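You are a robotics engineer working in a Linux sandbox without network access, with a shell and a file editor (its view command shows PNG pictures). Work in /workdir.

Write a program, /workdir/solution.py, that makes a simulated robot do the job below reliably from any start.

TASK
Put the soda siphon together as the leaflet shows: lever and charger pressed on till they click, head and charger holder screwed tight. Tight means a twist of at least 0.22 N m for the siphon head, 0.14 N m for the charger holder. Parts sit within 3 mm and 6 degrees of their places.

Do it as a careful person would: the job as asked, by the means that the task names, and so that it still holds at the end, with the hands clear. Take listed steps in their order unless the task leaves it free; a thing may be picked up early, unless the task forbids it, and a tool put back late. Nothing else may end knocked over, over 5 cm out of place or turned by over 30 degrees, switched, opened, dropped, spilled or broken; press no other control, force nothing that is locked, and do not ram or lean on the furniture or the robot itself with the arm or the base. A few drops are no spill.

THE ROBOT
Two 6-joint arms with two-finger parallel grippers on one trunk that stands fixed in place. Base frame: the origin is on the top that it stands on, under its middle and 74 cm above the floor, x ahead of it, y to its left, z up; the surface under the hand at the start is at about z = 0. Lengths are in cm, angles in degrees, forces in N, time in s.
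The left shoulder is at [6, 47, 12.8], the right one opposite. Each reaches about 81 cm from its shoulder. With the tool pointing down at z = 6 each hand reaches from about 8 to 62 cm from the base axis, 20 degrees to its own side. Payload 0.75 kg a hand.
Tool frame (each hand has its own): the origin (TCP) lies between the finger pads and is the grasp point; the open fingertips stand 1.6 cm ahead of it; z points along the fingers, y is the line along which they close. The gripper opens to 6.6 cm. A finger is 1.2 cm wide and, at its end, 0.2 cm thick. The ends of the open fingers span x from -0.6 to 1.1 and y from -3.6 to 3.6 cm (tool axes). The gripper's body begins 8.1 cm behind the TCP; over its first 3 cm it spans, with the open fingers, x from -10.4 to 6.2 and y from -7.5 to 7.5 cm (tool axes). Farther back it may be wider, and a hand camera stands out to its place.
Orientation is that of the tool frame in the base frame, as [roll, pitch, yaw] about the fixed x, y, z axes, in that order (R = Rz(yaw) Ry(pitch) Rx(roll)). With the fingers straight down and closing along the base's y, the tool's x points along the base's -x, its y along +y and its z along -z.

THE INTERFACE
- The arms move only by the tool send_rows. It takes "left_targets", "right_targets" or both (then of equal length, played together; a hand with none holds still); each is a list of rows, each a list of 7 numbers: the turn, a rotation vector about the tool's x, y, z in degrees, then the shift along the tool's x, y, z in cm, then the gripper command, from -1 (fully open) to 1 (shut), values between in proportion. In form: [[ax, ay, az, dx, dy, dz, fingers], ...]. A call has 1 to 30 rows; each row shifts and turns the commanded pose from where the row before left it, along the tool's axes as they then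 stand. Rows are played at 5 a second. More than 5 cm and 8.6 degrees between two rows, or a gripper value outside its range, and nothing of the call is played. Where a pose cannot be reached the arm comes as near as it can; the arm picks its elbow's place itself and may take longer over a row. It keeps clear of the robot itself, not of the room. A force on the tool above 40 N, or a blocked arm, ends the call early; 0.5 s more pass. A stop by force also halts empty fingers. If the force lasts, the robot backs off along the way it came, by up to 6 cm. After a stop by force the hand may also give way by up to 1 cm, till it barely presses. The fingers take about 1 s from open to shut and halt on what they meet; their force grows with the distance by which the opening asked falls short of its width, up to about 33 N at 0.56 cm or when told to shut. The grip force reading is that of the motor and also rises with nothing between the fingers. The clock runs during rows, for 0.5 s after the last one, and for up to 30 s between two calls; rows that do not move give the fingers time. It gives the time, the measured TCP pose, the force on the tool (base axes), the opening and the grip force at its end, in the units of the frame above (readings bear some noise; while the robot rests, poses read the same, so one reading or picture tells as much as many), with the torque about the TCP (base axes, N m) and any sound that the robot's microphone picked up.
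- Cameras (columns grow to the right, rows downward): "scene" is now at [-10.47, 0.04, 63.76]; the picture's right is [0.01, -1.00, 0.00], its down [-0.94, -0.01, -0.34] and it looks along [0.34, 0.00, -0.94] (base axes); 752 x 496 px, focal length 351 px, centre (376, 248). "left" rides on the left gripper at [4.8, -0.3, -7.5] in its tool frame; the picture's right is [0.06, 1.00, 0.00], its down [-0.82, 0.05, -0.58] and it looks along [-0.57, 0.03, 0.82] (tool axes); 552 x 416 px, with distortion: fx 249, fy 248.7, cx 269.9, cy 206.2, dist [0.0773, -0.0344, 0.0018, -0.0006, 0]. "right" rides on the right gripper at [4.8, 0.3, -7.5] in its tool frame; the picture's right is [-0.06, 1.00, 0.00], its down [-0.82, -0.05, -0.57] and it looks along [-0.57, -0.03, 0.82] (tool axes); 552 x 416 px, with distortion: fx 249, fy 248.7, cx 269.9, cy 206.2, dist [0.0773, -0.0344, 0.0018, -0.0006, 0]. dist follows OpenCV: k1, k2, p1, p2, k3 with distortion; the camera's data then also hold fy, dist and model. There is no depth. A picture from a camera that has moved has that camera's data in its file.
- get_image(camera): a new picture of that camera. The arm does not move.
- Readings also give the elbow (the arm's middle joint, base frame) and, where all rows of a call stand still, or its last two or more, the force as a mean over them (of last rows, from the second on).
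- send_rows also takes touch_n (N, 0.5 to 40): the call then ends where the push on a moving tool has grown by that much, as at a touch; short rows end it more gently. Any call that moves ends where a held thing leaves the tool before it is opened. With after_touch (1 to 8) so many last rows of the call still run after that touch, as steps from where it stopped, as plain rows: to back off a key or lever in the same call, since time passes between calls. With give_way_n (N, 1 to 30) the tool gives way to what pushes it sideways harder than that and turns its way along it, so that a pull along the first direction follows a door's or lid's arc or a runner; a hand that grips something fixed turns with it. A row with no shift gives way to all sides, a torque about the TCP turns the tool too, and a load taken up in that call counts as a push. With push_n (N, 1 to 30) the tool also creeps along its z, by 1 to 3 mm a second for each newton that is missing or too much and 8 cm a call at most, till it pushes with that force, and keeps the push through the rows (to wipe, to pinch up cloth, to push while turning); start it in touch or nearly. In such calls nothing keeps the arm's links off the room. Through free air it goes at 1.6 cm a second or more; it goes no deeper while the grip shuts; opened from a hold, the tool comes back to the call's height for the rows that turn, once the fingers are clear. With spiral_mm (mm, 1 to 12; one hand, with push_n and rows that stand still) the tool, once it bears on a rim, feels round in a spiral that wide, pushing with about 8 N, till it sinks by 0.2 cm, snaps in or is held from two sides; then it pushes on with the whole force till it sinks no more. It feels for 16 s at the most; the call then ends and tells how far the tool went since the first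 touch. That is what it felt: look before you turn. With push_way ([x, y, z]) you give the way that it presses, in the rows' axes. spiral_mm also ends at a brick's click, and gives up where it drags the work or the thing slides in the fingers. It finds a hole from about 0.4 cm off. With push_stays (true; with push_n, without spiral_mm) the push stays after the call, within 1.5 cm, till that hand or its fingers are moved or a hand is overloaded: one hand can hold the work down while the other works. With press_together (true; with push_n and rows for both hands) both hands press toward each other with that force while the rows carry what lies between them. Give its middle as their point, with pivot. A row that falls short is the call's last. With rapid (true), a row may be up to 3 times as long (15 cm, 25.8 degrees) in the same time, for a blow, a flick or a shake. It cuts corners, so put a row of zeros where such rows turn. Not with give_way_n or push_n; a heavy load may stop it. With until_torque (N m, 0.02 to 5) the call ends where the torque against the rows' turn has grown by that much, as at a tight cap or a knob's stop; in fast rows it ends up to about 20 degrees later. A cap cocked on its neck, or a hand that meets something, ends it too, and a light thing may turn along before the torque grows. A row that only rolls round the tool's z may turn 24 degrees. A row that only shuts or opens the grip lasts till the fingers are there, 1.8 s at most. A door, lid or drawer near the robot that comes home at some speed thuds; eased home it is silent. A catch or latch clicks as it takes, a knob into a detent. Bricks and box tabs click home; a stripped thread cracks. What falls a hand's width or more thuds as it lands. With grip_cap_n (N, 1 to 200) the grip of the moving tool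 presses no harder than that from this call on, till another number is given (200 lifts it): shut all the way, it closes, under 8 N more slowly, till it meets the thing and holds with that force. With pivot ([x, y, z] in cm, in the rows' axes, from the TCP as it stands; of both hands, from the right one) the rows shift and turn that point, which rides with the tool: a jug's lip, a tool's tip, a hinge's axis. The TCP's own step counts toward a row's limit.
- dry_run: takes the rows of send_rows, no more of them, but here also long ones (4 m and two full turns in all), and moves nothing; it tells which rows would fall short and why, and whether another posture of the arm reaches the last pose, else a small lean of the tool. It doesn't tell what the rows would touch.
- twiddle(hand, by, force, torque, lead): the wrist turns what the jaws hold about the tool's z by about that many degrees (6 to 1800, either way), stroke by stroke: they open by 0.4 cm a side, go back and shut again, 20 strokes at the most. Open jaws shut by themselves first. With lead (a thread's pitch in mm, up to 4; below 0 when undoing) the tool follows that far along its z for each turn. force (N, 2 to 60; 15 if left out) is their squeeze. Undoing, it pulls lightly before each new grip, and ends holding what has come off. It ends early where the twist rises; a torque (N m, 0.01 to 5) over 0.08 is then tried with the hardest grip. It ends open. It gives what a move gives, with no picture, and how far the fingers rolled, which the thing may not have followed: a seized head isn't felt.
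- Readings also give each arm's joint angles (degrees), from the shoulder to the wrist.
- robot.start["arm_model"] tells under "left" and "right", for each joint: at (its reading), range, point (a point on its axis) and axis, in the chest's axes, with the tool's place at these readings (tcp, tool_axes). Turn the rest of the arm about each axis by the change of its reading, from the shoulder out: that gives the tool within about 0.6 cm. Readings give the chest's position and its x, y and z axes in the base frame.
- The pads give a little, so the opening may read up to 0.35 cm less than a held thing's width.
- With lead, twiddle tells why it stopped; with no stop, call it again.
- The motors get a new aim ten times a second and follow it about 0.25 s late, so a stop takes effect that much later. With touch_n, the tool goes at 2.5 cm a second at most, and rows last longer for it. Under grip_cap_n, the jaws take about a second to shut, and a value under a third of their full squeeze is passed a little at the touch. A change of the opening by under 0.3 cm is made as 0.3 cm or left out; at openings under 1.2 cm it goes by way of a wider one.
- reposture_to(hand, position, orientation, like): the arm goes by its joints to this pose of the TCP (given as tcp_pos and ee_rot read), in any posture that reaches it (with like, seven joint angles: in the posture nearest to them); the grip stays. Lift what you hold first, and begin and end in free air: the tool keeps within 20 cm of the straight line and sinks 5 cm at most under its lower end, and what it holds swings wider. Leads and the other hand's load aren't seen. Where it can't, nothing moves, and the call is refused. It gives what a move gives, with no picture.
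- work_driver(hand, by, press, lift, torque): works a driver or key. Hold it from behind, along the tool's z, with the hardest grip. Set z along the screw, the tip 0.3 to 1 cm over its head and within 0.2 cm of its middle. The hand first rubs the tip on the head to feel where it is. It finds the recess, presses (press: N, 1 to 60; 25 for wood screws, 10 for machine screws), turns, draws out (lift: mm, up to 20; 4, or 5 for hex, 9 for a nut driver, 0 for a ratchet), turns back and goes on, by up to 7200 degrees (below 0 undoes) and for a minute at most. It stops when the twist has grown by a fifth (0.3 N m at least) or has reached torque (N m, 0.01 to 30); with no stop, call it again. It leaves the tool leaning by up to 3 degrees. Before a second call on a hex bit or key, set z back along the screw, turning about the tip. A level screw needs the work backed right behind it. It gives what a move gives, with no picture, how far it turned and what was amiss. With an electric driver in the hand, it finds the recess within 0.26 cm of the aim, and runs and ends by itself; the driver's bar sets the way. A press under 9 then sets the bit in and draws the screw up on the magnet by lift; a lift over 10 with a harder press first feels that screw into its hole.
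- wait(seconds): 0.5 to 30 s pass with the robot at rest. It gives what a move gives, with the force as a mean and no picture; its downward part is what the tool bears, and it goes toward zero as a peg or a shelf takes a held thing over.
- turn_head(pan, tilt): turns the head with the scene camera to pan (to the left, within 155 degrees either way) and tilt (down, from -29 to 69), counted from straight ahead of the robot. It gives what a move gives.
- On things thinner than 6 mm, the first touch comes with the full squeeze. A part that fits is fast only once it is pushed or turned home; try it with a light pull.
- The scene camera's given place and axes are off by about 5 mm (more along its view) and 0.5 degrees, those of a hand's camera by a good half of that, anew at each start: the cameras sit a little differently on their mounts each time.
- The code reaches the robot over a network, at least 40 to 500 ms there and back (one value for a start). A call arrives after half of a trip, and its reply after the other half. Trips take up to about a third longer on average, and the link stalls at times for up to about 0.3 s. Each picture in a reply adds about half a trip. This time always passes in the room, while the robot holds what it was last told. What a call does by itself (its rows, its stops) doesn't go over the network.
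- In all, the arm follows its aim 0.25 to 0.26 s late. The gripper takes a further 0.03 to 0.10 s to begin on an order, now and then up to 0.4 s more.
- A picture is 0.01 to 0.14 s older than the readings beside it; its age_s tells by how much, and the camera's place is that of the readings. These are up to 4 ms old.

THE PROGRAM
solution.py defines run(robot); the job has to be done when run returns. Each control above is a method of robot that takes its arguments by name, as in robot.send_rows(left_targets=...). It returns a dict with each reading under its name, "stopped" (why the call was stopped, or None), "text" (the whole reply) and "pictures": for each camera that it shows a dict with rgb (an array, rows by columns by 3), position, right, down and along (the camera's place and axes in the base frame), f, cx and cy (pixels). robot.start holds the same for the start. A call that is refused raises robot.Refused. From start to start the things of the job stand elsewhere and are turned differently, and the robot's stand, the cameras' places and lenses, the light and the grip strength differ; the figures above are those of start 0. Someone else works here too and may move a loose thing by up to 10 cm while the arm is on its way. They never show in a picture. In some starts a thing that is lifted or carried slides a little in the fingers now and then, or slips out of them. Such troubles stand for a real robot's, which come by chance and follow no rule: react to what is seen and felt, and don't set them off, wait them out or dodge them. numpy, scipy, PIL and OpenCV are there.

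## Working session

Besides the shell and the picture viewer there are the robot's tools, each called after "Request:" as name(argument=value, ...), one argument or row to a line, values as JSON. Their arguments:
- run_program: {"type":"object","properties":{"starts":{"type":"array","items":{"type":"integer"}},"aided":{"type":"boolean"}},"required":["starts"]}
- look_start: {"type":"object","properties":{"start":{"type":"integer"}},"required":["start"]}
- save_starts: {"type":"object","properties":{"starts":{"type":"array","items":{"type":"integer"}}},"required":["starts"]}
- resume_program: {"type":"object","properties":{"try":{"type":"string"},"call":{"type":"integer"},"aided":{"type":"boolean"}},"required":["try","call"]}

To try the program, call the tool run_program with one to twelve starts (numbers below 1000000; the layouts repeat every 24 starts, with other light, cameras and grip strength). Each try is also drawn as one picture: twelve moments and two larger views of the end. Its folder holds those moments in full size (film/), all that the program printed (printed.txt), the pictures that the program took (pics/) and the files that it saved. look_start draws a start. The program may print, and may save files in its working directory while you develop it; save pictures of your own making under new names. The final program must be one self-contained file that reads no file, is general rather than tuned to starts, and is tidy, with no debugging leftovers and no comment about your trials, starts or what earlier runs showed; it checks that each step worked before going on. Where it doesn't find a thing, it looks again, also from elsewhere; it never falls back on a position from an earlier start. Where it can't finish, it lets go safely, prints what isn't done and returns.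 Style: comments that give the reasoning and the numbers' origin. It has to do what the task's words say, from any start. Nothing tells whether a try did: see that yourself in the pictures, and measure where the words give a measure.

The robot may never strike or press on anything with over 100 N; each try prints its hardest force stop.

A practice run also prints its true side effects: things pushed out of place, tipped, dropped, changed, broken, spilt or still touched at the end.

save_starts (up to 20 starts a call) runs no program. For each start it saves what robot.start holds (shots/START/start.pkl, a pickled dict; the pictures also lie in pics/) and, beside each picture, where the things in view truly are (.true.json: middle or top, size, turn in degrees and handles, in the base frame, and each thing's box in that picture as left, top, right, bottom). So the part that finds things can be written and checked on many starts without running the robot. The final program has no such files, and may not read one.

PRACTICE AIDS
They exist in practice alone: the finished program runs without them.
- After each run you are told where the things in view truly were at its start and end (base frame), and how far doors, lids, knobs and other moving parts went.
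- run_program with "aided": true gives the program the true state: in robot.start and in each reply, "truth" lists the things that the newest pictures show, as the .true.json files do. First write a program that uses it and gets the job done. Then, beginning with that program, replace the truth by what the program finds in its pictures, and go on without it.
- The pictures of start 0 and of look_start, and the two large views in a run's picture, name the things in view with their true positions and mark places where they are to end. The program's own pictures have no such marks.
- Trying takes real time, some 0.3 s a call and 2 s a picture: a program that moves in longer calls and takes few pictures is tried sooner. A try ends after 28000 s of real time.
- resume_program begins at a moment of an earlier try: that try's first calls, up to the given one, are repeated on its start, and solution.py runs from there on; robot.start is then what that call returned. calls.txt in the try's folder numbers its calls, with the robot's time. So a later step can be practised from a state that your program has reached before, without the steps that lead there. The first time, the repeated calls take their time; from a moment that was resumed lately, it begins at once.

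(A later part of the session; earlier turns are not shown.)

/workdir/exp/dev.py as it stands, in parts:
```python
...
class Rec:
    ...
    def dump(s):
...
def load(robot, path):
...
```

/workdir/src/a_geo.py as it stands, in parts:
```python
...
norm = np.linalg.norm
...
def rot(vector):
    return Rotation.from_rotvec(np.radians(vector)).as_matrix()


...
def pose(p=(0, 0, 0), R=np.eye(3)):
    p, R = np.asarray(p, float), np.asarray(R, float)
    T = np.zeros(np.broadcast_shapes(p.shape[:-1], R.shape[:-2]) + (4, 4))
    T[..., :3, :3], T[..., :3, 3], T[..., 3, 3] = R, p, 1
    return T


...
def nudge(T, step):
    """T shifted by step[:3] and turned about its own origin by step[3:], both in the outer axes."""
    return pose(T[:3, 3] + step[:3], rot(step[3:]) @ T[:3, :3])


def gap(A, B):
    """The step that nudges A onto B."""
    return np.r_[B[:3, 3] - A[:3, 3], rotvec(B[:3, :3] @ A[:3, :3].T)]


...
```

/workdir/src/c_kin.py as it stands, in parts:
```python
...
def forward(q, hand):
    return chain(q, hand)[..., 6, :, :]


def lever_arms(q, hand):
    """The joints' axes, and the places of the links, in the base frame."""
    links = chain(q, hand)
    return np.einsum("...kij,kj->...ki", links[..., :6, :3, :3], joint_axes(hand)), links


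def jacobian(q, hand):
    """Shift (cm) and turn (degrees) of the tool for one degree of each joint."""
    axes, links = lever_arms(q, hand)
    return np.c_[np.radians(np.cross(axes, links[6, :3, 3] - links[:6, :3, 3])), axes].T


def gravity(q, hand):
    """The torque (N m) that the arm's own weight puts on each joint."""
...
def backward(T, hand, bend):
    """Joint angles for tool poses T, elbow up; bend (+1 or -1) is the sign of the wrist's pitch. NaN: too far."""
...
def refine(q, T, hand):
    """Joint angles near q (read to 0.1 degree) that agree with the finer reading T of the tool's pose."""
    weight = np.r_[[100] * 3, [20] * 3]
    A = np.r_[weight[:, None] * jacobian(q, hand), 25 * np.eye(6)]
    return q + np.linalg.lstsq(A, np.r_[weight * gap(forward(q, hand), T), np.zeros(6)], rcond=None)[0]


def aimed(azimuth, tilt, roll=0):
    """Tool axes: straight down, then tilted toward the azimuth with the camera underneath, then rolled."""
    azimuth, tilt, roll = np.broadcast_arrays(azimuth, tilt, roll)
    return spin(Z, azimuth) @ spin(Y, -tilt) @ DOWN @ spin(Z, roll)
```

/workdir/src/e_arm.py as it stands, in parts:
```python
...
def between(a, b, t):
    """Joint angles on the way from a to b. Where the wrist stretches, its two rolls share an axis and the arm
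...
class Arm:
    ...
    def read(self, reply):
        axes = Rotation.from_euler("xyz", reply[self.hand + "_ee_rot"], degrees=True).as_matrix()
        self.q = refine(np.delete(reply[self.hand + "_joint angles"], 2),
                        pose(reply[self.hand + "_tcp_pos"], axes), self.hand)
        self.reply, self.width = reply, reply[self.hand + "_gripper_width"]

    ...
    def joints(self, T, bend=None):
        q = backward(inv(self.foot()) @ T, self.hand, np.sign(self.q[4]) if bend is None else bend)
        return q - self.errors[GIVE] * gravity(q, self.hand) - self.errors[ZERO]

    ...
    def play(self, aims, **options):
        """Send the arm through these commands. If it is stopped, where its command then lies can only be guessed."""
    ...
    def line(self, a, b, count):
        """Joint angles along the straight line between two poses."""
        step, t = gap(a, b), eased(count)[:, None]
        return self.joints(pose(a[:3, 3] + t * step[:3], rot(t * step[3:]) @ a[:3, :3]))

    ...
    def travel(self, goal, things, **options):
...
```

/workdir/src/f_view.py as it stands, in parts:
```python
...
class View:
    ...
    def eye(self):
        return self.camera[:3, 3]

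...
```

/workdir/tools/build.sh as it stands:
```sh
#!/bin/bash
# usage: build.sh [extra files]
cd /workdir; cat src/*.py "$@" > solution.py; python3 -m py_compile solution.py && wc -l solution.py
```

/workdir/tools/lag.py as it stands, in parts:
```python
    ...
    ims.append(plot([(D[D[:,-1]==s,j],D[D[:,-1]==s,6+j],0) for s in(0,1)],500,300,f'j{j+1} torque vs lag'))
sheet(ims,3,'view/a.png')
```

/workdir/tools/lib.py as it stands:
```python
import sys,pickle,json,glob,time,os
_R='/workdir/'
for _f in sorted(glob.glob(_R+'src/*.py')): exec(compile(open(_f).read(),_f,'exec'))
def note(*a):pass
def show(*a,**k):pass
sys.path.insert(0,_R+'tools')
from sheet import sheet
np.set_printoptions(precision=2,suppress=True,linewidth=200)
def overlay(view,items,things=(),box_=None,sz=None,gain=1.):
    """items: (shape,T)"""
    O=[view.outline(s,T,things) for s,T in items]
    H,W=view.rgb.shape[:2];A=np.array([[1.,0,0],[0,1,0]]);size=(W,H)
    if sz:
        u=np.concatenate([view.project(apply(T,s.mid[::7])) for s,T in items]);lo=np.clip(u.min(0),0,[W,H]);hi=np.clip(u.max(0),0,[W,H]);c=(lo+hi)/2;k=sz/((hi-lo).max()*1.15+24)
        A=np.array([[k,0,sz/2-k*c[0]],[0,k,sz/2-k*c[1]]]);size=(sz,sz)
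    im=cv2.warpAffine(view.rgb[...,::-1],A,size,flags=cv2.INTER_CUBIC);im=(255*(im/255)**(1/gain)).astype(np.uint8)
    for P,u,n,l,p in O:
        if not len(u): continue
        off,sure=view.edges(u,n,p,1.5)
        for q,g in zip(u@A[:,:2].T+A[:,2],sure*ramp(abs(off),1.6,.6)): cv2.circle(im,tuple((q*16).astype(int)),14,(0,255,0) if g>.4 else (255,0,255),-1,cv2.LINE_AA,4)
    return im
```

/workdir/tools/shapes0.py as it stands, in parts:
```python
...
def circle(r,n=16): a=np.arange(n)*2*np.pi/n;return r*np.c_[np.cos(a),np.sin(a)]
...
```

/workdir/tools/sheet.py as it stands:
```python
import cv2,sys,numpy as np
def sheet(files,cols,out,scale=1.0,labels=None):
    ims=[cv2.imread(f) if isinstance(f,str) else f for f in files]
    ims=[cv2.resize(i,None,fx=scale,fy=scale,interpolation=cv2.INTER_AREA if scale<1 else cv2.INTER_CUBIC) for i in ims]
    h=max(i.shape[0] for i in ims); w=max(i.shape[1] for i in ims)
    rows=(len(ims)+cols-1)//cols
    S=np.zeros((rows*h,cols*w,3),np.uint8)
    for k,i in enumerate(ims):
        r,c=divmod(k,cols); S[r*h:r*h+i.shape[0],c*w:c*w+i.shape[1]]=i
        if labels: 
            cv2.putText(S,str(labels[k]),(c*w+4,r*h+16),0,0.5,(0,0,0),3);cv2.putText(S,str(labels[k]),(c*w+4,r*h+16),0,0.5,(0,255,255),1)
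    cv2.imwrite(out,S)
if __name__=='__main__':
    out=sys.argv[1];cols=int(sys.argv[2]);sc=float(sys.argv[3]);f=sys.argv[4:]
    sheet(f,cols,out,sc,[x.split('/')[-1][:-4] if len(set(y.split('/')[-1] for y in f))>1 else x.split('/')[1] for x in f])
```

```bash
cd /workdir && cat runs/015_start5/log.txt | cut -c1-220
```

```text
182 loose 0.74 [-0.08 -0.02 -0.01 -0.37  0.34 -0.13] [17.32  3.17 14.9 ] [0.01 0.01 1.  ]
182 regrip [[ 79.7   33.89  49.56  -4.45  95.75 166.91]
 [ 79.84  35.72  46.36  -4.45  97.11 -12.97]] [ 79.86  38.86  33.89  -4.46 106.44 -13.01]
184 seen 0.81 [ 0.05  0.   -0.02 -0.38  0.09  0.05] [17.37  3.17 14.88] [0.   0.01 1.  ] 134.37
188 gripped [17.37  3.47 18.2 ] q6 -12.9 F [3.7, 12.6, 4.8] T [-0.23, -0.11, -0.02] w 3.94 None
189 turned 20 [17.46  3.42 18.18] q6 7.0 F [4.2, 24.7, 7.6] T [-0.44, 0.14, 0.06] w 3.94 None
190 turned 40 [17.58  3.36 18.17] q6 26.6 F [1.2, 11.5, 3.0] T [-0.55, -0.21, 0.04] w 3.94 None
191 turned 60 [17.68  3.24 18.16] q6 46.3 F [3.9, 21.7, 5.1] T [-0.5, -0.24, 0.06] w 3.94 None
192 turned 80 [17.73  3.14 18.18] q6 66.4 F [0.3, 4.1, -2.6] T [0.01, 0.03, 0.1] w 3.94 None
193 turned 100 [17.71  3.04 18.17] q6 86.1 F [0.6, 2.9, -4.8] T [0.03, -0.32, 0.07] w 3.94 None
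194 turned 120 [17.64  2.94 18.14] q6 106.6 F [3.9, 12.2, 0.8] T [-0.18, 0.05, 0.07] w 3.94 None
195 turned 140 [17.56  2.85 18.13] q6 126.4 F [3.4, 9.8, -1.5] T [-0.15, -0.2, 0.09] w 3.94 None
196 turned 160 [17.49  2.84 18.11] q6 146.6 F [-1.2, -7.1, 5.4] T [-0.38, 0.17, 0.06] w 3.94 None
197 turned 180 [17.38  2.85 18.08] q6 166.6 F [0.8, -3.3, 8.2] T [-0.23, 0.13, 0.06] w 3.94 None
199 regrip [[ 79.79  35.69  46.7   -4.45  96.81 -13.45]
 [ 79.65  33.87  49.86  -4.45  95.47 166.42]] [ 79.81  38.7   34.47  -4.46 106.02 -13.48]
202 seen 0.74 [ 0.05  0.06 -0.03  0.18 -0.58 -3.87] [17.42  3.23 14.72] [-0.01 -0.    1.  ] -49.12
206 gripped [17.34  3.47 18.48] q6 -9.6 F [1.8, 11.8, 6.5] T [-0.37, 0.02, 0.03] w 3.98 None
207 turned 20 [17.5   3.45 18.46] q6 10.4 F [2.6, 9.6, 12.9] T [-0.4, 0.27, 0.06] w 3.98 None
208 turned 40 [17.64  3.42 18.47] q6 30.1 F [-1.9, -11.8, 3.7] T [-0.11, 0.04, 0.07] w 3.98 None
209 turned 60 [17.71  3.31 18.43] q6 50.1 F [2.9, 16.4, 16.7] T [-0.52, 0.11, 0.07] w 3.98 None
210 turned 80 [17.74  3.19 18.42] q6 70.1 F [-1.8, -15.2, 4.6] T [0.24, 0.1, 0.15] w 3.98 None
211 turned 100 [17.75  3.09 18.4 ] q6 90.2 F [1.2, -2.3, 11.6] T [-0.53, 0.22, 0.08] w 3.98 None
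212 turned 120 [17.68  2.99 18.4 ] q6 110.0 F [2.6, 9.4, 17.8] T [-0.34, 0.34, 0.08] w 3.98 None
213 turned 140 [17.68  2.91 18.39] q6 129.9 F [-3.4, -21.9, 1.6] T [0.35, 0.04, 0.13] w 3.98 None
214 turned 160 [17.57  2.9  18.4 ] q6 149.8 F [3.3, 14.3, 18.2] T [-0.51, 0.2, 0.09] w 3.98 None
215 turned 178 [17.42  2.87 18.37] q6 167.6 F [-1.7, -11.5, 6.2] T [0.29, -0.31, 0.11] w 3.98 None
217 regrip [[ 79.61  34.02  49.85  -4.45  95.32 167.7 ]
 [ 79.73  35.85  46.67  -4.45  96.68 -12.18]] [ 79.76  38.83  34.5   -4.46 105.86 -12.22]
220 seen 0.35 [-0.07 -0.03  0.04 -0.    0.02 -3.3 ] [17.36  3.2  14.66] [0. 0. 1.] 130.13
222 Traceback (most recent call last):
  File "solution.py", line 1467, in run
    main(robot)
    ~~~~^^^^^^^
  File "solution.py", line 1535, in main
    arm.settle(T @ inv(ld), within=0.08, tries=2)
    ~~~~~~~~~~^^^^^^^^^^^^^^^^^^^^^^^^^^^^^^^^^^^
  File "solution.py", line 578, in settle
    self.slide(T, hold=3)
    ~~~~~~~~~~^^^^^^^^^^^
  File "solution.py", line 570, in slide
    return self.follow(path, **options)
           ~~~~~~~~~~~^^^^^^^^^^^^^^^^^
  File "solution.py", line 556, in follow
    raise Setback(f"the {self.hand} arm was stopped: {reply['stopped']}")
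<run_path>.Setback: the right arm was stopped: stopped in row 5 (right hand): the force on the tool passed its limit at 41 N (the readings are from after the stop); the commanded pose is now the measured one
```

View /workdir/runs/015_start5/shown0.png

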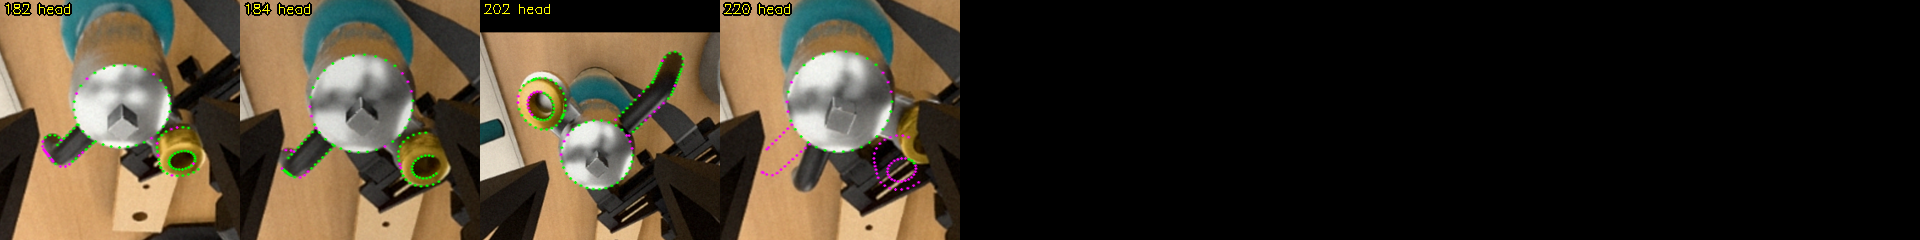

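```bash
cd /workdir && python3 - <<'EOF'
import pickle,sys
sys.path.insert(0,'tools')
from lib import *
C=pickle.load(open('runs/015_start5/calls.pkl','rb'))
for i,(n,k,r) in enumerate(C):
    j=i+179
    if n=='send_rows' and (j in range(183,189) or j in range(198,207) or j>=215):
        rows=np.array(k['right_targets'])
        print(j,len(rows),rows.sum(0)[:6],r['right_tcp_pos'],r['right_joint angles'][1:],r['right_force'],r['right_gripper_width'],r['time'])
EOF
```

```text
183 7 [-1.2  11.85 -0.57 -0.92  0.57  2.69] [16.86, 4.42, 21.02] [39.0, 0.0, 34.5, -4.6, 105.7, -13.2] [-0.5, -8.5, -2.7] 5.27 371.2
185 8 [ 0.16 -1.98 -0.45  0.56  0.34  1.32] [16.67, 4.17, 18.13] [35.8, 0.0, 45.7, -4.3, 97.9, -12.7] [4.3, 25.6, 7.5] 5.27 374.1
186 4 [ 0.41 -0.04 -0.53 -0.02 -0.21  0.19] [16.75, 4.17, 17.87] [35.4, 0.0, 47.0, -4.6, 96.7, -13.3] [4.4, 25.5, 7.2] 5.27 375.7
187 4 [-0.76  1.95  0.59 -0.34 -0.    1.89] [16.68, 4.27, 17.76] [36.1, 0.0, 46.0, -4.2, 97.4, -12.9] [-4.1, -23.0, -7.8] 5.27 377.3
188 4 [ 0.18 -0.87 -0.17  0.16  0.06 -0.9 ] [16.8, 4.27, 17.75] [36.1, 0.0, 46.0, -4.4, 97.4, -12.9] [3.7, 12.6, 4.8] 3.94 378.9
198 4 [-0.25  1.78 -0.29 -0.08  0.22 -1.63] [16.79, 3.7, 17.55] [33.4, 0.0, 51.1, -4.6, 94.1, 166.9] [-0.3, -5.1, -4.2] 5.27 401.5
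199 5 [ 0.19 -0.99  0.55  0.27  0.12 -2.51] [16.78, 3.78, 20.9] [35.3, 0.0, 41.3, -4.6, 101.9, 166.6] [-3.5, -23.0, -9.8] 5.27 403.3
200 30 [   0.43    0.34 -152.42    0.22    0.31   -0.22] [16.62, 4.33, 21.19] [38.6, 0.0, 34.8, -4.5, 105.7, 14.3] [-0.5, -10.7, -3.0] 5.27 410.3
201 10 [ -0.04   0.11 -27.82  -0.06   0.04  -0.04] [16.58, 4.52, 20.92] [39.6, 0.0, 33.4, -4.3, 106.4, -13.6] [0.8, 11.0, 8.0] 5.27 413.1
203 8 [ 1.12 -2.1   4.31  0.71 -0.4   1.42] [17.09, 4.07, 18.11] [34.9, 0.0, 47.3, -4.6, 96.5, -9.5] [1.1, 3.9, -3.6] 5.27 415.9
204 4 [-0.8   2.56 -1.1  -0.51  0.63  2.46] [16.89, 4.3, 17.31] [36.3, 0.0, 46.5, -4.6, 96.9, -9.7] [-3.4, -19.3, -5.9] 5.27 417.5
205 4 [ 0.34 -2.87  0.5   0.24 -0.21 -2.54] [16.71, 4.34, 18.03] [35.5, 0.0, 46.5, -4.5, 96.7, -9.6] [4.8, 26.2, 7.4] 5.27 419.1
206 4 [-0.06  1.41 -0.05  0.01  0.06  1.27] [16.77, 4.28, 18.03] [35.2, 0.0, 47.0, -4.6, 96.4, -9.6] [1.8, 11.8, 6.5] 3.98 420.6
215 7 [ 0.35 -0.25 17.58  0.01 -0.08  0.31] [16.88, 3.67, 17.93] [34.7, 0.0, 48.2, -4.4, 96.9, 167.6] [-1.7, -11.5, 6.2] 3.98 443.1
216 4 [-0.54  1.5  -0.05 -0.23  0.18 -1.65] [16.84, 3.58, 17.37] [35.2, 0.0, 48.4, -4.4, 97.2, 167.8] [-1.7, -7.4, -6.8] 5.27 444.7
217 5 [ 0.51 -1.92  0.56  0.03  0.04 -2.04] [16.82, 3.69, 20.58] [38.3, 0.0, 36.6, -4.5, 106.2, 167.6] [-5.0, -25.4, -10.5] 5.27 446.5
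218 30 [  -1.49    0.22 -150.91    0.3     0.46   -0.33] [16.86, 4.48, 20.74] [39.3, 0.0, 34.4, -4.4, 105.8, 17.3] [-4.6, -24.7, -10.2] 5.27 453.3
219 10 [ -0.04  -0.31 -29.27  -0.1    0.03  -0.08] [16.76, 4.58, 20.78] [39.5, 0.0, 34.0, -4.5, 105.8, -12.2] [0.1, 0.3, 2.1] 5.27 456.1
221 8 [ 0.31 -1.68  3.25  0.83  0.19  1.29] [16.72, 4.07, 20.65] [32.7, 0.0, 46.4, -4.1, 96.6, -8.5] [4.1, 18.1, 21.0] 5.24 458.9
222 6 [-0.36  6.03 -1.03 -0.18  0.23  5.29] [16.77, 4.1, 20.63] [32.6, 0.0, 46.6, -3.8, 96.3, -8.6] [-1.4, -7.9, -2.5] 5.27 460.6
```

```bash
cd /workdir && cat > tools/servo2.py <<'EOF'
import sys;sys.path.insert(0,'/workdir/tools')
from lib import *
from scipy.optimize import least_squares
def calls(*dirs):
    C=[]
    for d in dirs:
        c=pickle.load(open(f'/workdir/runs/{d}/calls.pkl','rb'))
        C+=c if not C else c[1:]
    return C
def rd(r,h): return refine(np.delete(r[h+'_joint angles'],2),pose(r[h+'_tcp_pos'],Rotation.from_euler('xyz',r[h+'_ee_rot'],degrees=True).as_matrix()),h)
def tau(r,q,h):
    J=jacobian(q,h);F=np.array(r.get(h+'_mean force',r[h+'_force']),float);T=np.array(r[h+'_torque'],float)
    return np.degrees(J[:3].T@F)/100+J[3:].T@T
def trace(C,h):
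    q=rd(C[0][2],h);T=forward(q,h);out=[]
    for i,(n,k,r) in enumerate(C[1:],1):
        if r.get('stopped'): break
        if n=='send_rows' and h+'_targets' in k:
            P=[]
            for row in k[h+'_targets']:
                T=T@pose(row[3:6],rot(row[:3]));P.append(T)
            q=rd(r,h);still=0
            for row in k[h+'_targets'][::-1]:
                if norm(row[:6])>1e-6: break
                still+=1
            out.append(dict(i=i,P=np.array(P),q=q,tau=tau(r,q,h),r=r,still=still,g=gravity(q,h),bend=np.sign(q[4])))
    return out
def cmd(O,h,d):
    D=nudge(np.eye(4),d)
    return np.array([backward(D@o['P'][-1],h,o['bend']) for o in O])
if __name__=='__main__':
  for dirs,h in ((('013_start5','014_start5','015_start5'),'right'),(('013_start5','014_start5'),'left'),(('013_start0',),'right'),(('013_start0',),'left'),(('012_start3',),'left')):
    O=[o for o in trace(calls(*dirs),h) if o['still']>=2]
    q=np.array([o['q'] for o in O]);t=np.array([o['tau'] for o in O]);g=np.array([o['g'] for o in O])
    def res(x): return np.nan_to_num(cmd(O,h,x[:6])-q-t*x[6:12]-g*x[12:18])
    s=least_squares(lambda x:np.r_[res(x).ravel(),1e-3*x],np.zeros(18),loss='soft_l1',f_scale=.05)
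    print(dirs[0],h,len(O),'D',s.x[:6],'deg/Nm',np.round(s.x[6:12],3),'sag',np.round(s.x[12:],3),'rms',res(s.x).std(0),'mad',np.median(abs(res(s.x)),0))
EOF
python3 tools/servo2.py
```

```text
013_start5 right 80 D [ 0.36  0.27  0.64  0.91 -0.89 -0.03] deg/Nm [-0.15 -0.2  -0.1  -0.42  0.08 -3.27] sag [ 0.   -0.18 -0.14 -1.17  0.37 -3.13] rms [0.18 0.95 0.37 0.13 0.3  0.24] mad [0.09 0.75 0.19 0.09 0.18 0.13]
013_start5 left 73 D [ 0.36 -0.36  0.52 -0.83 -0.84  0.07] deg/Nm [-0.1  -0.14 -0.13 -0.09  0.06 -1.92] sag [-0.   -0.11 -0.1  -1.36 -0.41 -6.12] rms [0.19 0.81 0.3  0.15 0.29 0.26] mad [0.13 0.7  0.19 0.1  0.16 0.17]
013_start0 right 51 D [ 0.26  0.52  0.48  0.9  -0.77  0.  ] deg/Nm [-0.    0.32 -0.11  0.17  0.02 -3.56] sag [-0.   -0.17 -0.11 -1.16 -0.54 -6.19] rms [0.16 1.06 0.24 0.16 0.27 0.24] mad [0.09 0.77 0.15 0.12 0.19 0.16]
013_start0 left 13 D [ 0.24 -0.35  0.68 -0.94 -0.75  0.02] deg/Nm [-0.01  0.91 -0.09  0.15 -0.02 -4.8 ] sag [  0.    -0.3   -0.13  -1.09  -1.94 -11.54] rms [0.19 0.79 0.19 0.13 0.2  0.15] mad [0.09 0.35 0.17 0.03 0.09 0.05]
012_start3 left 13 D [ 0.32 -0.16  0.12 -0.17 -0.6   0.05] deg/Nm [ 0.05 -0.69 -0.15  0.13  0.05 -2.88] sag [-0.    0.11 -0.18 -1.51 -0.39  5.38] rms [0.2  0.77 0.2  0.09 0.19 0.26] mad [0.13 0.4  0.07 0.06 0.16 0.23]
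```

```bash
cd /workdir && cat > /tmp/a.py <<'EOF'
import sys;sys.path.insert(0,'/workdir/tools')
from servo2 import *
ims=[]
def scat(x,y,c,title,xr,yr,W=380):
    im=np.full((W,W,3),255,np.uint8)
    f=lambda a,b:(int((a-xr[0])/(xr[1]-xr[0])*W),int(W-(b-yr[0])/(yr[1]-yr[0])*W))
    for t in np.arange(-3,3.1,.5): cv2.line(im,f(xr[0],t),f(xr[1],t),(0,0,0) if t==0 else (220,220,220))
    cv2.line(im,f(0,yr[0]),f(0,yr[1]),(0,0,0))
    for a,b,k in zip(x,y,c): cv2.circle(im,f(a,b),3,k,-1)
    cv2.putText(im,title,(5,15),0,.5,(0,0,0));return im
for dirs,h in ((('013_start5','014_start5','015_start5'),'right'),(('013_start5','014_start5'),'left')):
    O=[o for o in trace(calls(*dirs),h)]
    O=[o for o in O if not(175<o['i']<181 or 188<o['i']<198 or 206<o['i']<216 or o['i']>220) ]
    q=np.array([o['q'] for o in O]);t=np.array([o['tau'] for o in O]);g=np.array([o['g'] for o in O])
    def res(x): return np.nan_to_num(cmd(O,h,x[:6])-q-g*x[6:12]*[1,1,1,1,1,0])
    s=least_squares(lambda x:np.r_[res(x).ravel(),1e-3*x],np.zeros(12),loss='soft_l1',f_scale=.5)
    L=res(s.x);print(s.x)
    dq=np.diff(q,axis=0,prepend=q[:1]);row=[]
    for j in range(5):
        col=[(0,0,255) if d>1.5 else (255,0,0) if d<-1.5 else (0,160,255) if d>.05 else (255,200,0) if d<-.05 else (0,160,0) for d in dq[:,j]]
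        m=abs(t[:,j]).max()*1.1
        row.append(scat(t[:,j],L[:,j],col,f'{h} q{j+1} tau +-{m:.2f}',(-m,m),(-2,2) if j==1 else (-1,1)))
    ims.append(np.concatenate(row,1))
cv2.imwrite('view/a.png',np.concatenate(ims))
EOF
python3 /tmp/a.py
```

```text
[ 0.32  0.19  0.52  0.8  -0.87 -0.04  0.   -0.17 -0.05 -1.33 -0.78  0.  ]
[ 0.34 -0.29  0.44 -0.73 -0.81  0.06 -0.   -0.1  -0.06 -0.95 -0.35  0.  ]
```

View /workdir/view/a.png

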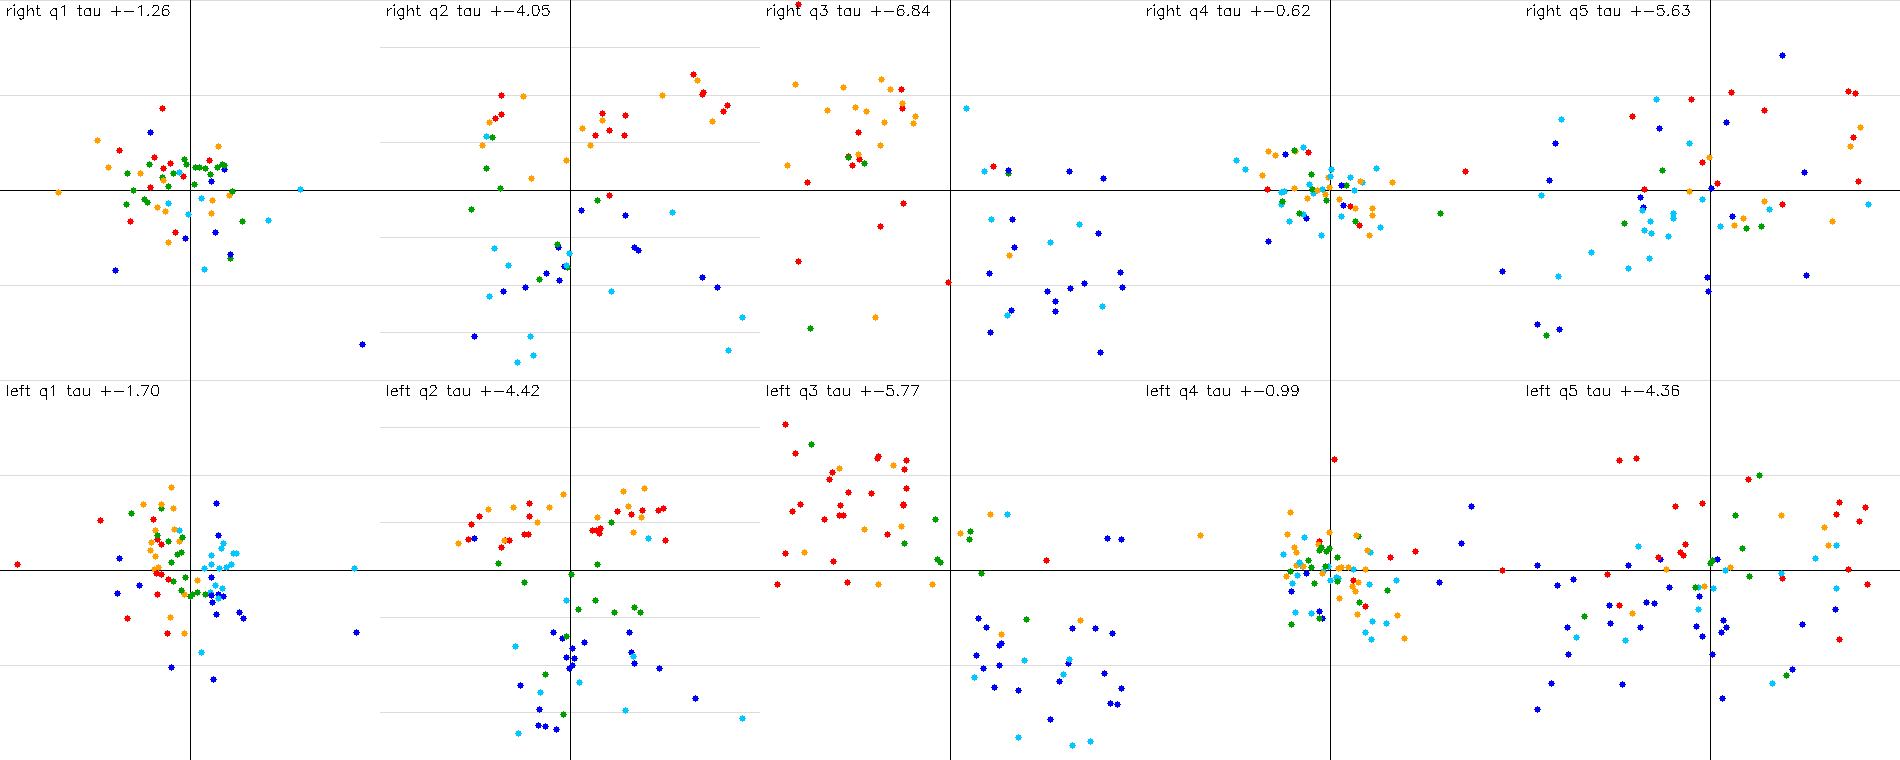

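```bash
cd /workdir && python3 - <<'EOF'
s=open('tools/servo2.py').read()
s=s.replace("    return np.degrees(J[:3].T@F)/100+J[3:].T@T","    ax,L=lever_arms(q,h);return np.cross(ax,L[4,:3,3]-L[:6,:3,3])@F/100*[1,1,1,0,0,0]+J[3:].T@T")
open('tools/servo2.py','w').write(s)
EOF
python3 /tmp/a.py; python3 tools/servo2.py
```

```text
[ 0.32  0.19  0.52  0.8  -0.87 -0.04  0.   -0.17 -0.05 -1.33 -0.78  0.  ]
[ 0.34 -0.29  0.44 -0.73 -0.81  0.06 -0.   -0.1  -0.06 -0.95 -0.35  0.  ]
013_start5 right 80 D [ 0.35  0.22  0.64  0.89 -0.9  -0.  ] deg/Nm [-0.25 -0.33 -0.16 -0.3  -0.61 -3.31] sag [-0.   -0.19 -0.1  -0.87  0.51 -1.76] rms [0.17 0.32 0.42 0.13 0.29 0.24] mad [0.09 0.24 0.26 0.1  0.19 0.13]
013_start5 left 73 D [ 0.36 -0.35  0.54 -0.88 -0.86  0.07] deg/Nm [-0.32 -0.44 -0.28 -0.54 -0.67 -1.87] sag [-0.   -0.15 -0.07 -1.28 -0.53 -8.44] rms [0.19 0.19 0.27 0.14 0.22 0.26] mad [0.11 0.1  0.15 0.09 0.16 0.16]
013_start0 right 51 D [ 0.27  0.52  0.58  0.97 -0.78 -0.01] deg/Nm [-0.33 -0.43 -0.24 -0.96 -0.52 -3.6 ] sag [ 0.   -0.16 -0.13 -0.67 -0.28 -8.61] rms [0.13 0.2  0.25 0.16 0.2  0.24] mad [0.09 0.14 0.12 0.1  0.12 0.15]
013_start0 left 13 D [ 0.27 -0.24  0.65 -0.86 -0.76  0.06] deg/Nm [-0.48 -0.42 -0.21  0.17 -0.61 -4.88] sag [  0.    -0.17  -0.09  -1.15  -0.55 -18.69] rms [0.19 0.15 0.15 0.15 0.15 0.11] mad [0.08 0.08 0.11 0.06 0.11 0.07]
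012_start3 left 13 D [ 0.35 -0.11  0.07 -0.16 -0.6   0.1 ] deg/Nm [-0.45 -0.48 -0.32 -0.24 -0.86 -1.33] sag [-0.   -0.18 -0.12 -1.47  0.13 -0.55] rms [0.18 0.18 0.2  0.1  0.12 0.24] mad [0.09 0.14 0.06 0.06 0.07 0.2 ]
```

View /workdir/view/a.png

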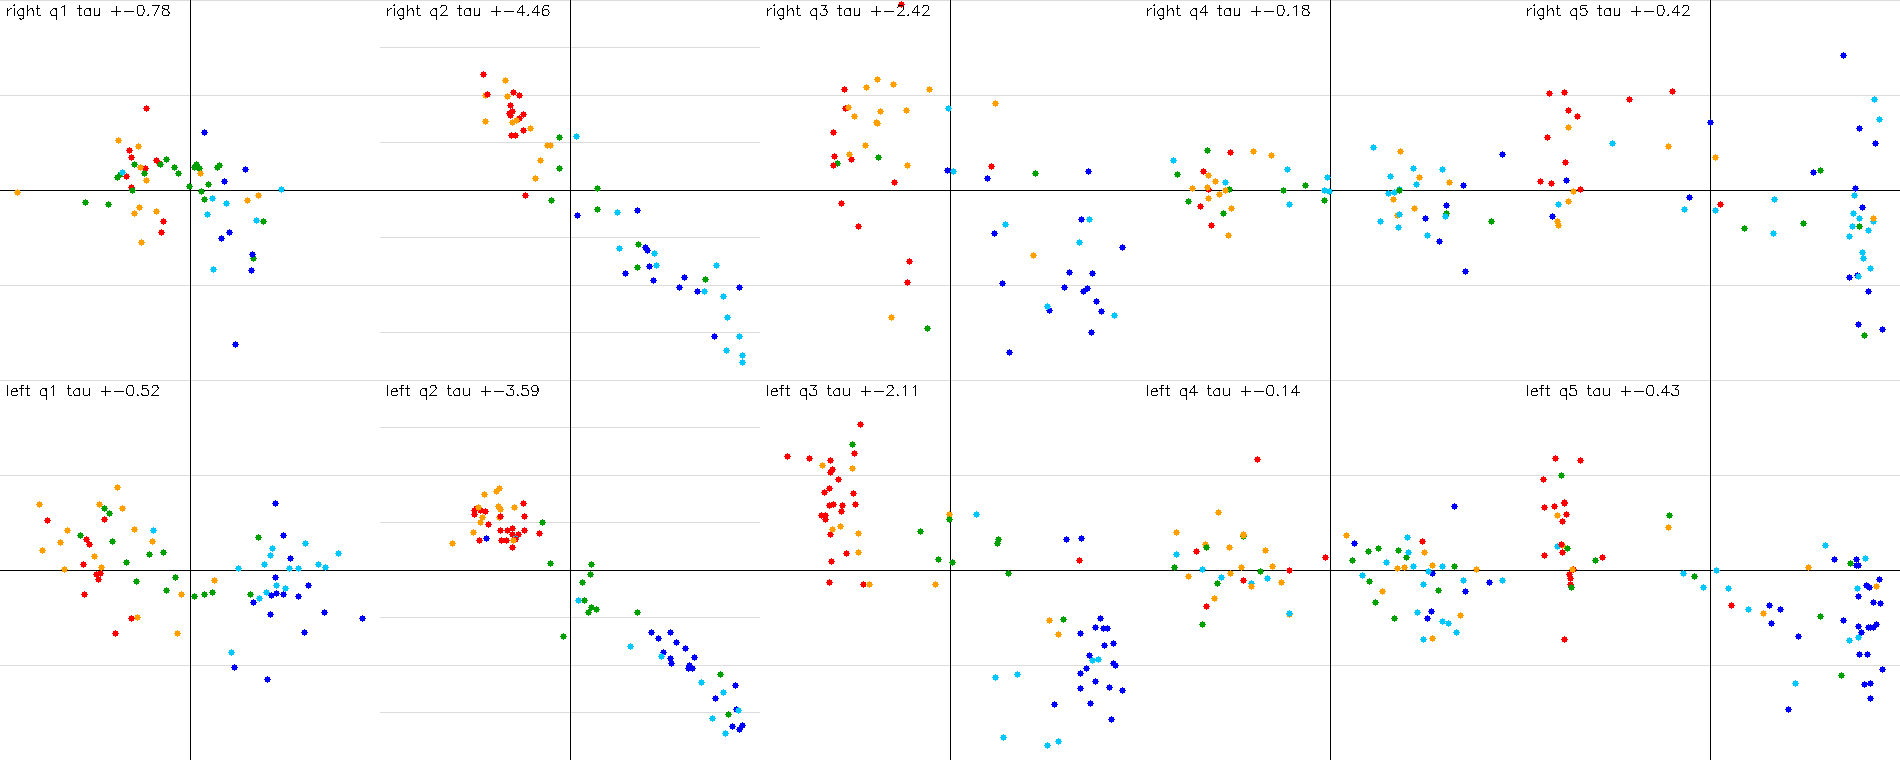

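```bash
cd /workdir && cat > /tmp/b.py <<'EOF'
import sys;sys.path.insert(0,'/workdir/tools')
from servo2 import *
dirs,h=('013_start5','014_start5'),'left'
O=trace(calls(*dirs),h)
q=np.array([o['q'] for o in O]);t=np.array([o['tau'] for o in O]);g=np.array([o['g'] for o in O]);P=np.array([o['P'][-1] for o in O])
def res(x):
    D=nudge(np.eye(4),x[:6]);Q=forward(q+t*x[6:12]+g*x[12:18],h)
    return np.array([gap(a,D@b) for a,b in zip(Q,P)])
s=least_squares(lambda x:np.r_[(res(x)*[3,3,3,1,1,1]).ravel(),1e-2*x],np.zeros(18),loss='soft_l1',f_scale=.1)
print(s.x);R=res(s.x);print(R.std(0))
for k,o in enumerate(O):
    if 60<o['i']<100: print(o['i'],len(o['P']),o['still'],'move',gap(P[k-1],P[k]).round(1),'res',R[k],'q3 %.0f'%o['q'][2])
EOF
python3 /tmp/b.py
```

```text
[ 0.34 -0.4   0.64 -0.98 -0.83  0.05 -0.29 -0.42 -0.25 -0.57 -0.39 -0.79  0.   -0.15 -0.11 -0.9  -0.54  2.1 ]
[0.09 0.07 0.12 0.17 0.12 0.16]
61 4 3 move [-0.  -0.7  0.7 -1.4  0.   0.5] res [-0.02  0.    0.15 -0.18 -0.11  0.25] q3 141
62 4 3 move [-0.1  0.2 -0.2  0.2  0.2 -0.2] res [-0.09  0.07  0.06 -0.03  0.04  0.06] q3 141
63 5 2 move [ 0.  -0.3  2.5 -1.1  0.   0.1] res [ 0.02 -0.04  0.14 -0.17  0.03  0.06] q3 139
65 20 3 move [ 13.5 -21.4  15.    2.   -0.6  30.8] res [ 0.08 -0.01 -0.02 -0.03 -0.06  0.13] q3 60
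66 5 2 move [ 0.4  2.9  1.1 -1.7 -0.1 -0.6] res [-0.01  0.1  -0.02 -0.05  0.19  0.  ] q3 67
68 7 2 move [-1.3 -5.3 -1.   1.3  0.6  0.4] res [-0.05  0.07 -0.03  0.09 -0.03 -0.13] q3 50
70 5 2 move [ 0.8  3.   0.  -1.3 -1.1 -0.3] res [-0.04 -0.   -0.17  0.04 -0.18 -0.03] q3 63
72 5 2 move [-0.2 -0.3 -1.4  0.8 -0.   0.2] res [ 0.    0.01  0.05 -0.19 -0.02 -0.02] q3 65
73 15 2 move [ 0.1 -0.1 -5.6  1.5  0.9 -0.4] res [-0.07 -0.01  0.32 -0.6  -0.08 -0.01] q3 73
75 4 3 move [-0.  -0.1  0.8 -1.  -0.2 -0.1] res [-0.05 -0.02  0.07 -0.18  0.14 -0.16] q3 73
76 6 2 move [ 0.2 -0.2  3.4  0.8  0.1  0.3] res [ 0.1   0.06 -0.09 -0.15 -0.05  0.12] q3 65
78 16 3 move [ -3.6  23.7   0.7 -13.6  -6.1 -60.3] res [ 0.13  0.08  0.   -0.1  -0.03 -0.21] q3 125
80 5 2 move [ 0.5 -0.9 -3.6  1.5  0.3 -0.2] res [ 0.03 -0.03 -0.11  0.12 -0.13  0.07] q3 130
82 4 2 move [-0.1 -0.6 -2.1 -0.1  0.1  0.2] res [ 0.07 -0.05 -0.25  0.04 -0.02  0.32] q3 132
83 4 3 move [ 0.1 -0.1  0.6 -0.9 -0.3 -0.1] res [ 0.11 -0.04 -0.   -0.18  0.02  0.13] q3 132
84 7 2 move [ 0.  -0.   4.3 -0.8 -0.6  0.3] res [ 0.06  0.1   0.   -0.18 -0.02 -0.06] q3 126
86 17 3 move [  2.7 -22.   12.9   1.1   0.6   0.3] res [ 0.11  0.05  0.19 -0.11 -0.12  0.29] q3 50
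87 5 2 move [ 2.5  0.7  0.1 -0.   0.3 -0.1] res [ 0.05 -0.03  0.02  0.05  0.2   0.03] q3 49
89 7 2 move [-4.8 -1.3  0.3 -0.7 -0.9  0.3] res [-0.08 -0.04 -0.01  0.03 -0.12  0.1 ] q3 49
91 5 2 move [ 2.2  1.2 -0.5 -0.7  0.2 -0.5] res [ 0.1   0.06 -0.15 -0.08 -0.08  0.03] q3 54
93 5 2 move [ 0.2  0.1 -0.8 -0.  -0.4  0.2] res [ 0.16 -0.01 -0.01  0.18 -0.14  0.31] q3 58
94 4 3 move [ 0.2 -0.8 -1.1  1.6  0.5  0.5] res [ 0.13 -0.19  0.01 -0.13  0.    0.4 ] q3 57
95 4 3 move [-0.1 -0.2  0.1 -0.5  0.3 -0.4] res [ 0.08 -0.11  0.07 -0.03  0.13  0.15] q3 57
96 4 3 move [-0.   0.2  0.3 -0.  -0.1 -0.2] res [ 0.1  -0.08  0.07  0.08  0.11 -0.  ] q3 57
97 4 3 move [-0.1  0.2  0.3 -0.3 -0.1 -0. ] res [ 0.07 -0.12 -0.03  0.05  0.15 -0.13] q3 57
98 4 3 move [-0.1  0.  -0.4  0.3  0.1 -0.1] res [ 0.08 -0.04  0.1  -0.14 -0.06 -0.17] q3 57
99 30 0 move [ -0.    0.1 -12.    0.3  -0.1  -0.3] res [ 0.    0.08  0.05 -0.09 -0.06  0.01] q3 85
```

```bash
cd /workdir && cat > exp/m4.py <<'EOF'

def main(robot):
    job = load(robot, "/workdir/runs/014_start5/state_hold.pkl")
    left, arm = job.arms
    q0 = arm.joints(pose((17, -1, 22), aimed(60, 0)), 1)
    arm.travel(q0, job.things)
    base = arm.aim.copy()
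    out = []
    def go(tag, d, rows=3, n=1):
        a = arm.aim
        arm.play(list(between(a, base + d, np.arange(1, n + 1) / n)) + [base + d] * (rows - 1))
        out.append((tag, d, arm.q.copy(), arm.reply))
    for k in range(3):
        go("creep", np.zeros(6))
    s = np.r_[np.arange(1, 13), np.arange(11, -13, -1), np.arange(-11, 1)] * 0.15
    for v in s:
        go("all", v * np.array([0.5, 1.5, -1, 0.5, 1, 1]))
    for n in (1, 4, 10):
        for v in (1, -1, 1):
            go(f"big{n}", v * np.array([1.5, 2.5, -3, 1.5, 2, 3]) * (0.5 if n == 1 else 1), 1, n)
            go("creep", out[-1][1], 1)
            go("creep", out[-1][1], 4)
    pickle.dump((base, out), open("stair.pkl", "wb"))
EOF
tools/build.sh exp/dev.py exp/m4.py
```

```text
1495 solution.py
```

Request:
resume_program(
  try="014_start5",
  call=143,
)

```text
start 5: the program ran to its end; ended at 421 s after 79 calls; force stops 0; side effects: siphon bottle is still touched; picture: runs/016_start5/film.png
truly, at the start (base frame, cm): soda siphon bottle middle [16.9, 3.2, 7.7], turned -120.0 degrees; neck tube middle [3.2, 24.8, 2.4], turned 27.0 degrees; dip tube middle [14.2, 25.0, 8.2], turned -98.0 degrees; gasket middle [3.6, 19.0, 0.4], turned -81.0 degrees; siphon head middle [12.6, -17.3, 2.8], turned -172.0 degrees; siphon lever middle [4.9, -31.0, 0.9], turned 4.0 degrees; soda charger middle [8.3, -7.4, 0.9], turned 52.0 degrees; charger holder middle [-2.5, -22.6, 1.4], turned 94.0 degrees; leaflet middle [38.1, -4.0, 13.3], turned -87.0 degrees; drying block middle [14.2, 25.0, 1.5], turned -98.0 degrees; leaflet middle [60.1, 1.0, 13.3], turned 90.0 degrees
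truly, at the end (base frame, cm): soda siphon bottle middle [16.9, 3.1, 7.7], turned -120.0 degrees; neck tube middle [17.0, 3.0, 13.2], turned 48.0 degrees; dip tube middle [16.9, 2.9, 9.6], turned -132.0 degrees; gasket middle [16.9, 2.9, 16.3], turned -112.0 degrees; siphon head middle [12.6, -17.3, 2.8], turned -172.0 degrees; siphon lever middle [4.9, -31.0, 0.9], turned 4.0 degrees; soda charger middle [8.3, -7.4, 0.9], turned 52.0 degrees; charger holder middle [-2.5, -22.6, 1.4], turned 94.0 degrees; leaflet middle [38.1, -4.0, 13.3], turned -87.0 degrees; drying block middle [14.2, 25.0, 1.5], turned -98.0 degrees
```

```bash
cd /workdir && cat > /tmp/c.py <<'EOF'
import sys;sys.path.insert(0,'/workdir/tools')
from servo2 import *
base,out=pickle.load(open('runs/016_start5/stair.pkl','rb'))
ims=[];W=300
A=[o for o in out if o[0]=='all']
for j in range(6):
    im=np.full((2*W,W,3),255,np.uint8);x=np.array([o[1][j] for o in A]);y=np.array([o[2][j]-base[j] for o in A]);t=np.array([tau(o[3],o[2],'right')[j] for o in A]);m=abs(x).max()*1.1
    for g in np.arange(-3,3.1,.5): cv2.line(im,(0,int(W/2-g/m*W/2)),(W,int(W/2-g/m*W/2)),(220,220,220)) if abs(g)<m else 0
    p=np.c_[W/2+x/m*W/2,W/2-(y-y.mean())/m*W/2].astype(np.int32);cv2.polylines(im,[p],False,(0,0,255));[cv2.circle(im,tuple(a),2,(0,0,0),-1) for a in p.tolist()]
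    l=x-y;l=l-l.mean();p=np.c_[W/2+l/abs(l).max()*W/2.1,1.5*W-t/abs(t).max()*W/2.1].astype(np.int32);cv2.polylines(im,[p],False,(255,0,0));[cv2.circle(im,tuple(a),2,(0,0,0),-1) for a in p.tolist()]
    cv2.putText(im,f'q{j+1} +-{m:.1f}',(5,15),0,.5,(0,0,0));cv2.putText(im,f'lag+-{abs(l).max():.2f} tau+-{abs(t).max():.2f}',(5,W+15),0,.5,(0,0,0));ims.append(im)
cv2.imwrite('view/a.png',np.concatenate(ims,1))
for o in out:
    if o[0]!='all': print(o[0],base+o[1]-o[2])
EOF
python3 /tmp/c.py
```

```text
creep [ 0.14 -0.21 -0.78  0.13 -0.27  0.2 ]
creep [ 0.13 -0.24 -0.72  0.13 -0.29  0.2 ]
creep [ 0.13 -0.25 -0.71  0.13 -0.28  0.2 ]
big1 [ 0.08 -0.01 -1.12  0.27  0.12  0.49]
creep [ 0.08 -0.1  -1.    0.2   0.05  0.49]
creep [ 0.07 -0.13 -0.93  0.2   0.03  0.48]
big1 [-0.18 -2.48  0.13 -0.11 -0.65 -0.19]
creep [-0.19 -2.3  -0.23  0.1  -0.37 -0.2 ]
creep [-0.19 -2.23 -0.3   0.11 -0.38 -0.2 ]
big1 [ 0.12 -0.07 -1.13  0.31  0.11  0.5 ]
creep [ 0.07 -0.25 -0.75  0.19 -0.13  0.39]
creep [ 0.05 -0.27 -0.69  0.19 -0.17  0.42]
big4 [ 0.05 -0.43 -0.33  0.14 -0.6   0.59]
creep [ 0.03 -0.45 -0.33  0.14 -0.59  0.59]
creep [ 0.02 -0.45 -0.32  0.13 -0.58  0.58]
big4 [-0.37 -2.59  0.44 -0.17 -1.08 -0.2 ]
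creep [-0.34 -2.56  0.38 -0.16 -1.08 -0.19]
creep [-0.33 -2.5   0.32 -0.15 -1.05 -0.19]
big4 [ 0.13 -0.41 -0.34  0.36 -0.51  0.5 ]
creep [ 0.1  -0.49 -0.25  0.24 -0.62  0.38]
creep [ 0.1  -0.53 -0.14  0.2  -0.68  0.38]
big10 [ 0.08 -0.58 -0.03  0.16 -0.71  0.37]
creep [ 0.09 -0.63  0.    0.16 -0.67  0.37]
creep [ 0.08 -0.66  0.05  0.16 -0.69  0.37]
big10 [-0.3  -2.81  0.93 -0.08 -1.04 -0.02]
creep [-0.28 -2.8   0.88 -0.04 -1.   -0.01]
creep [-0.26 -2.72  0.8  -0.04 -0.98 -0.  ]
big10 [ 0.11 -0.12 -1.02  0.33  0.01  0.47]
creep [ 0.05 -0.18 -0.73  0.35 -0.22  0.44]
creep [ 0.04 -0.18 -0.7   0.34 -0.21  0.43]
```

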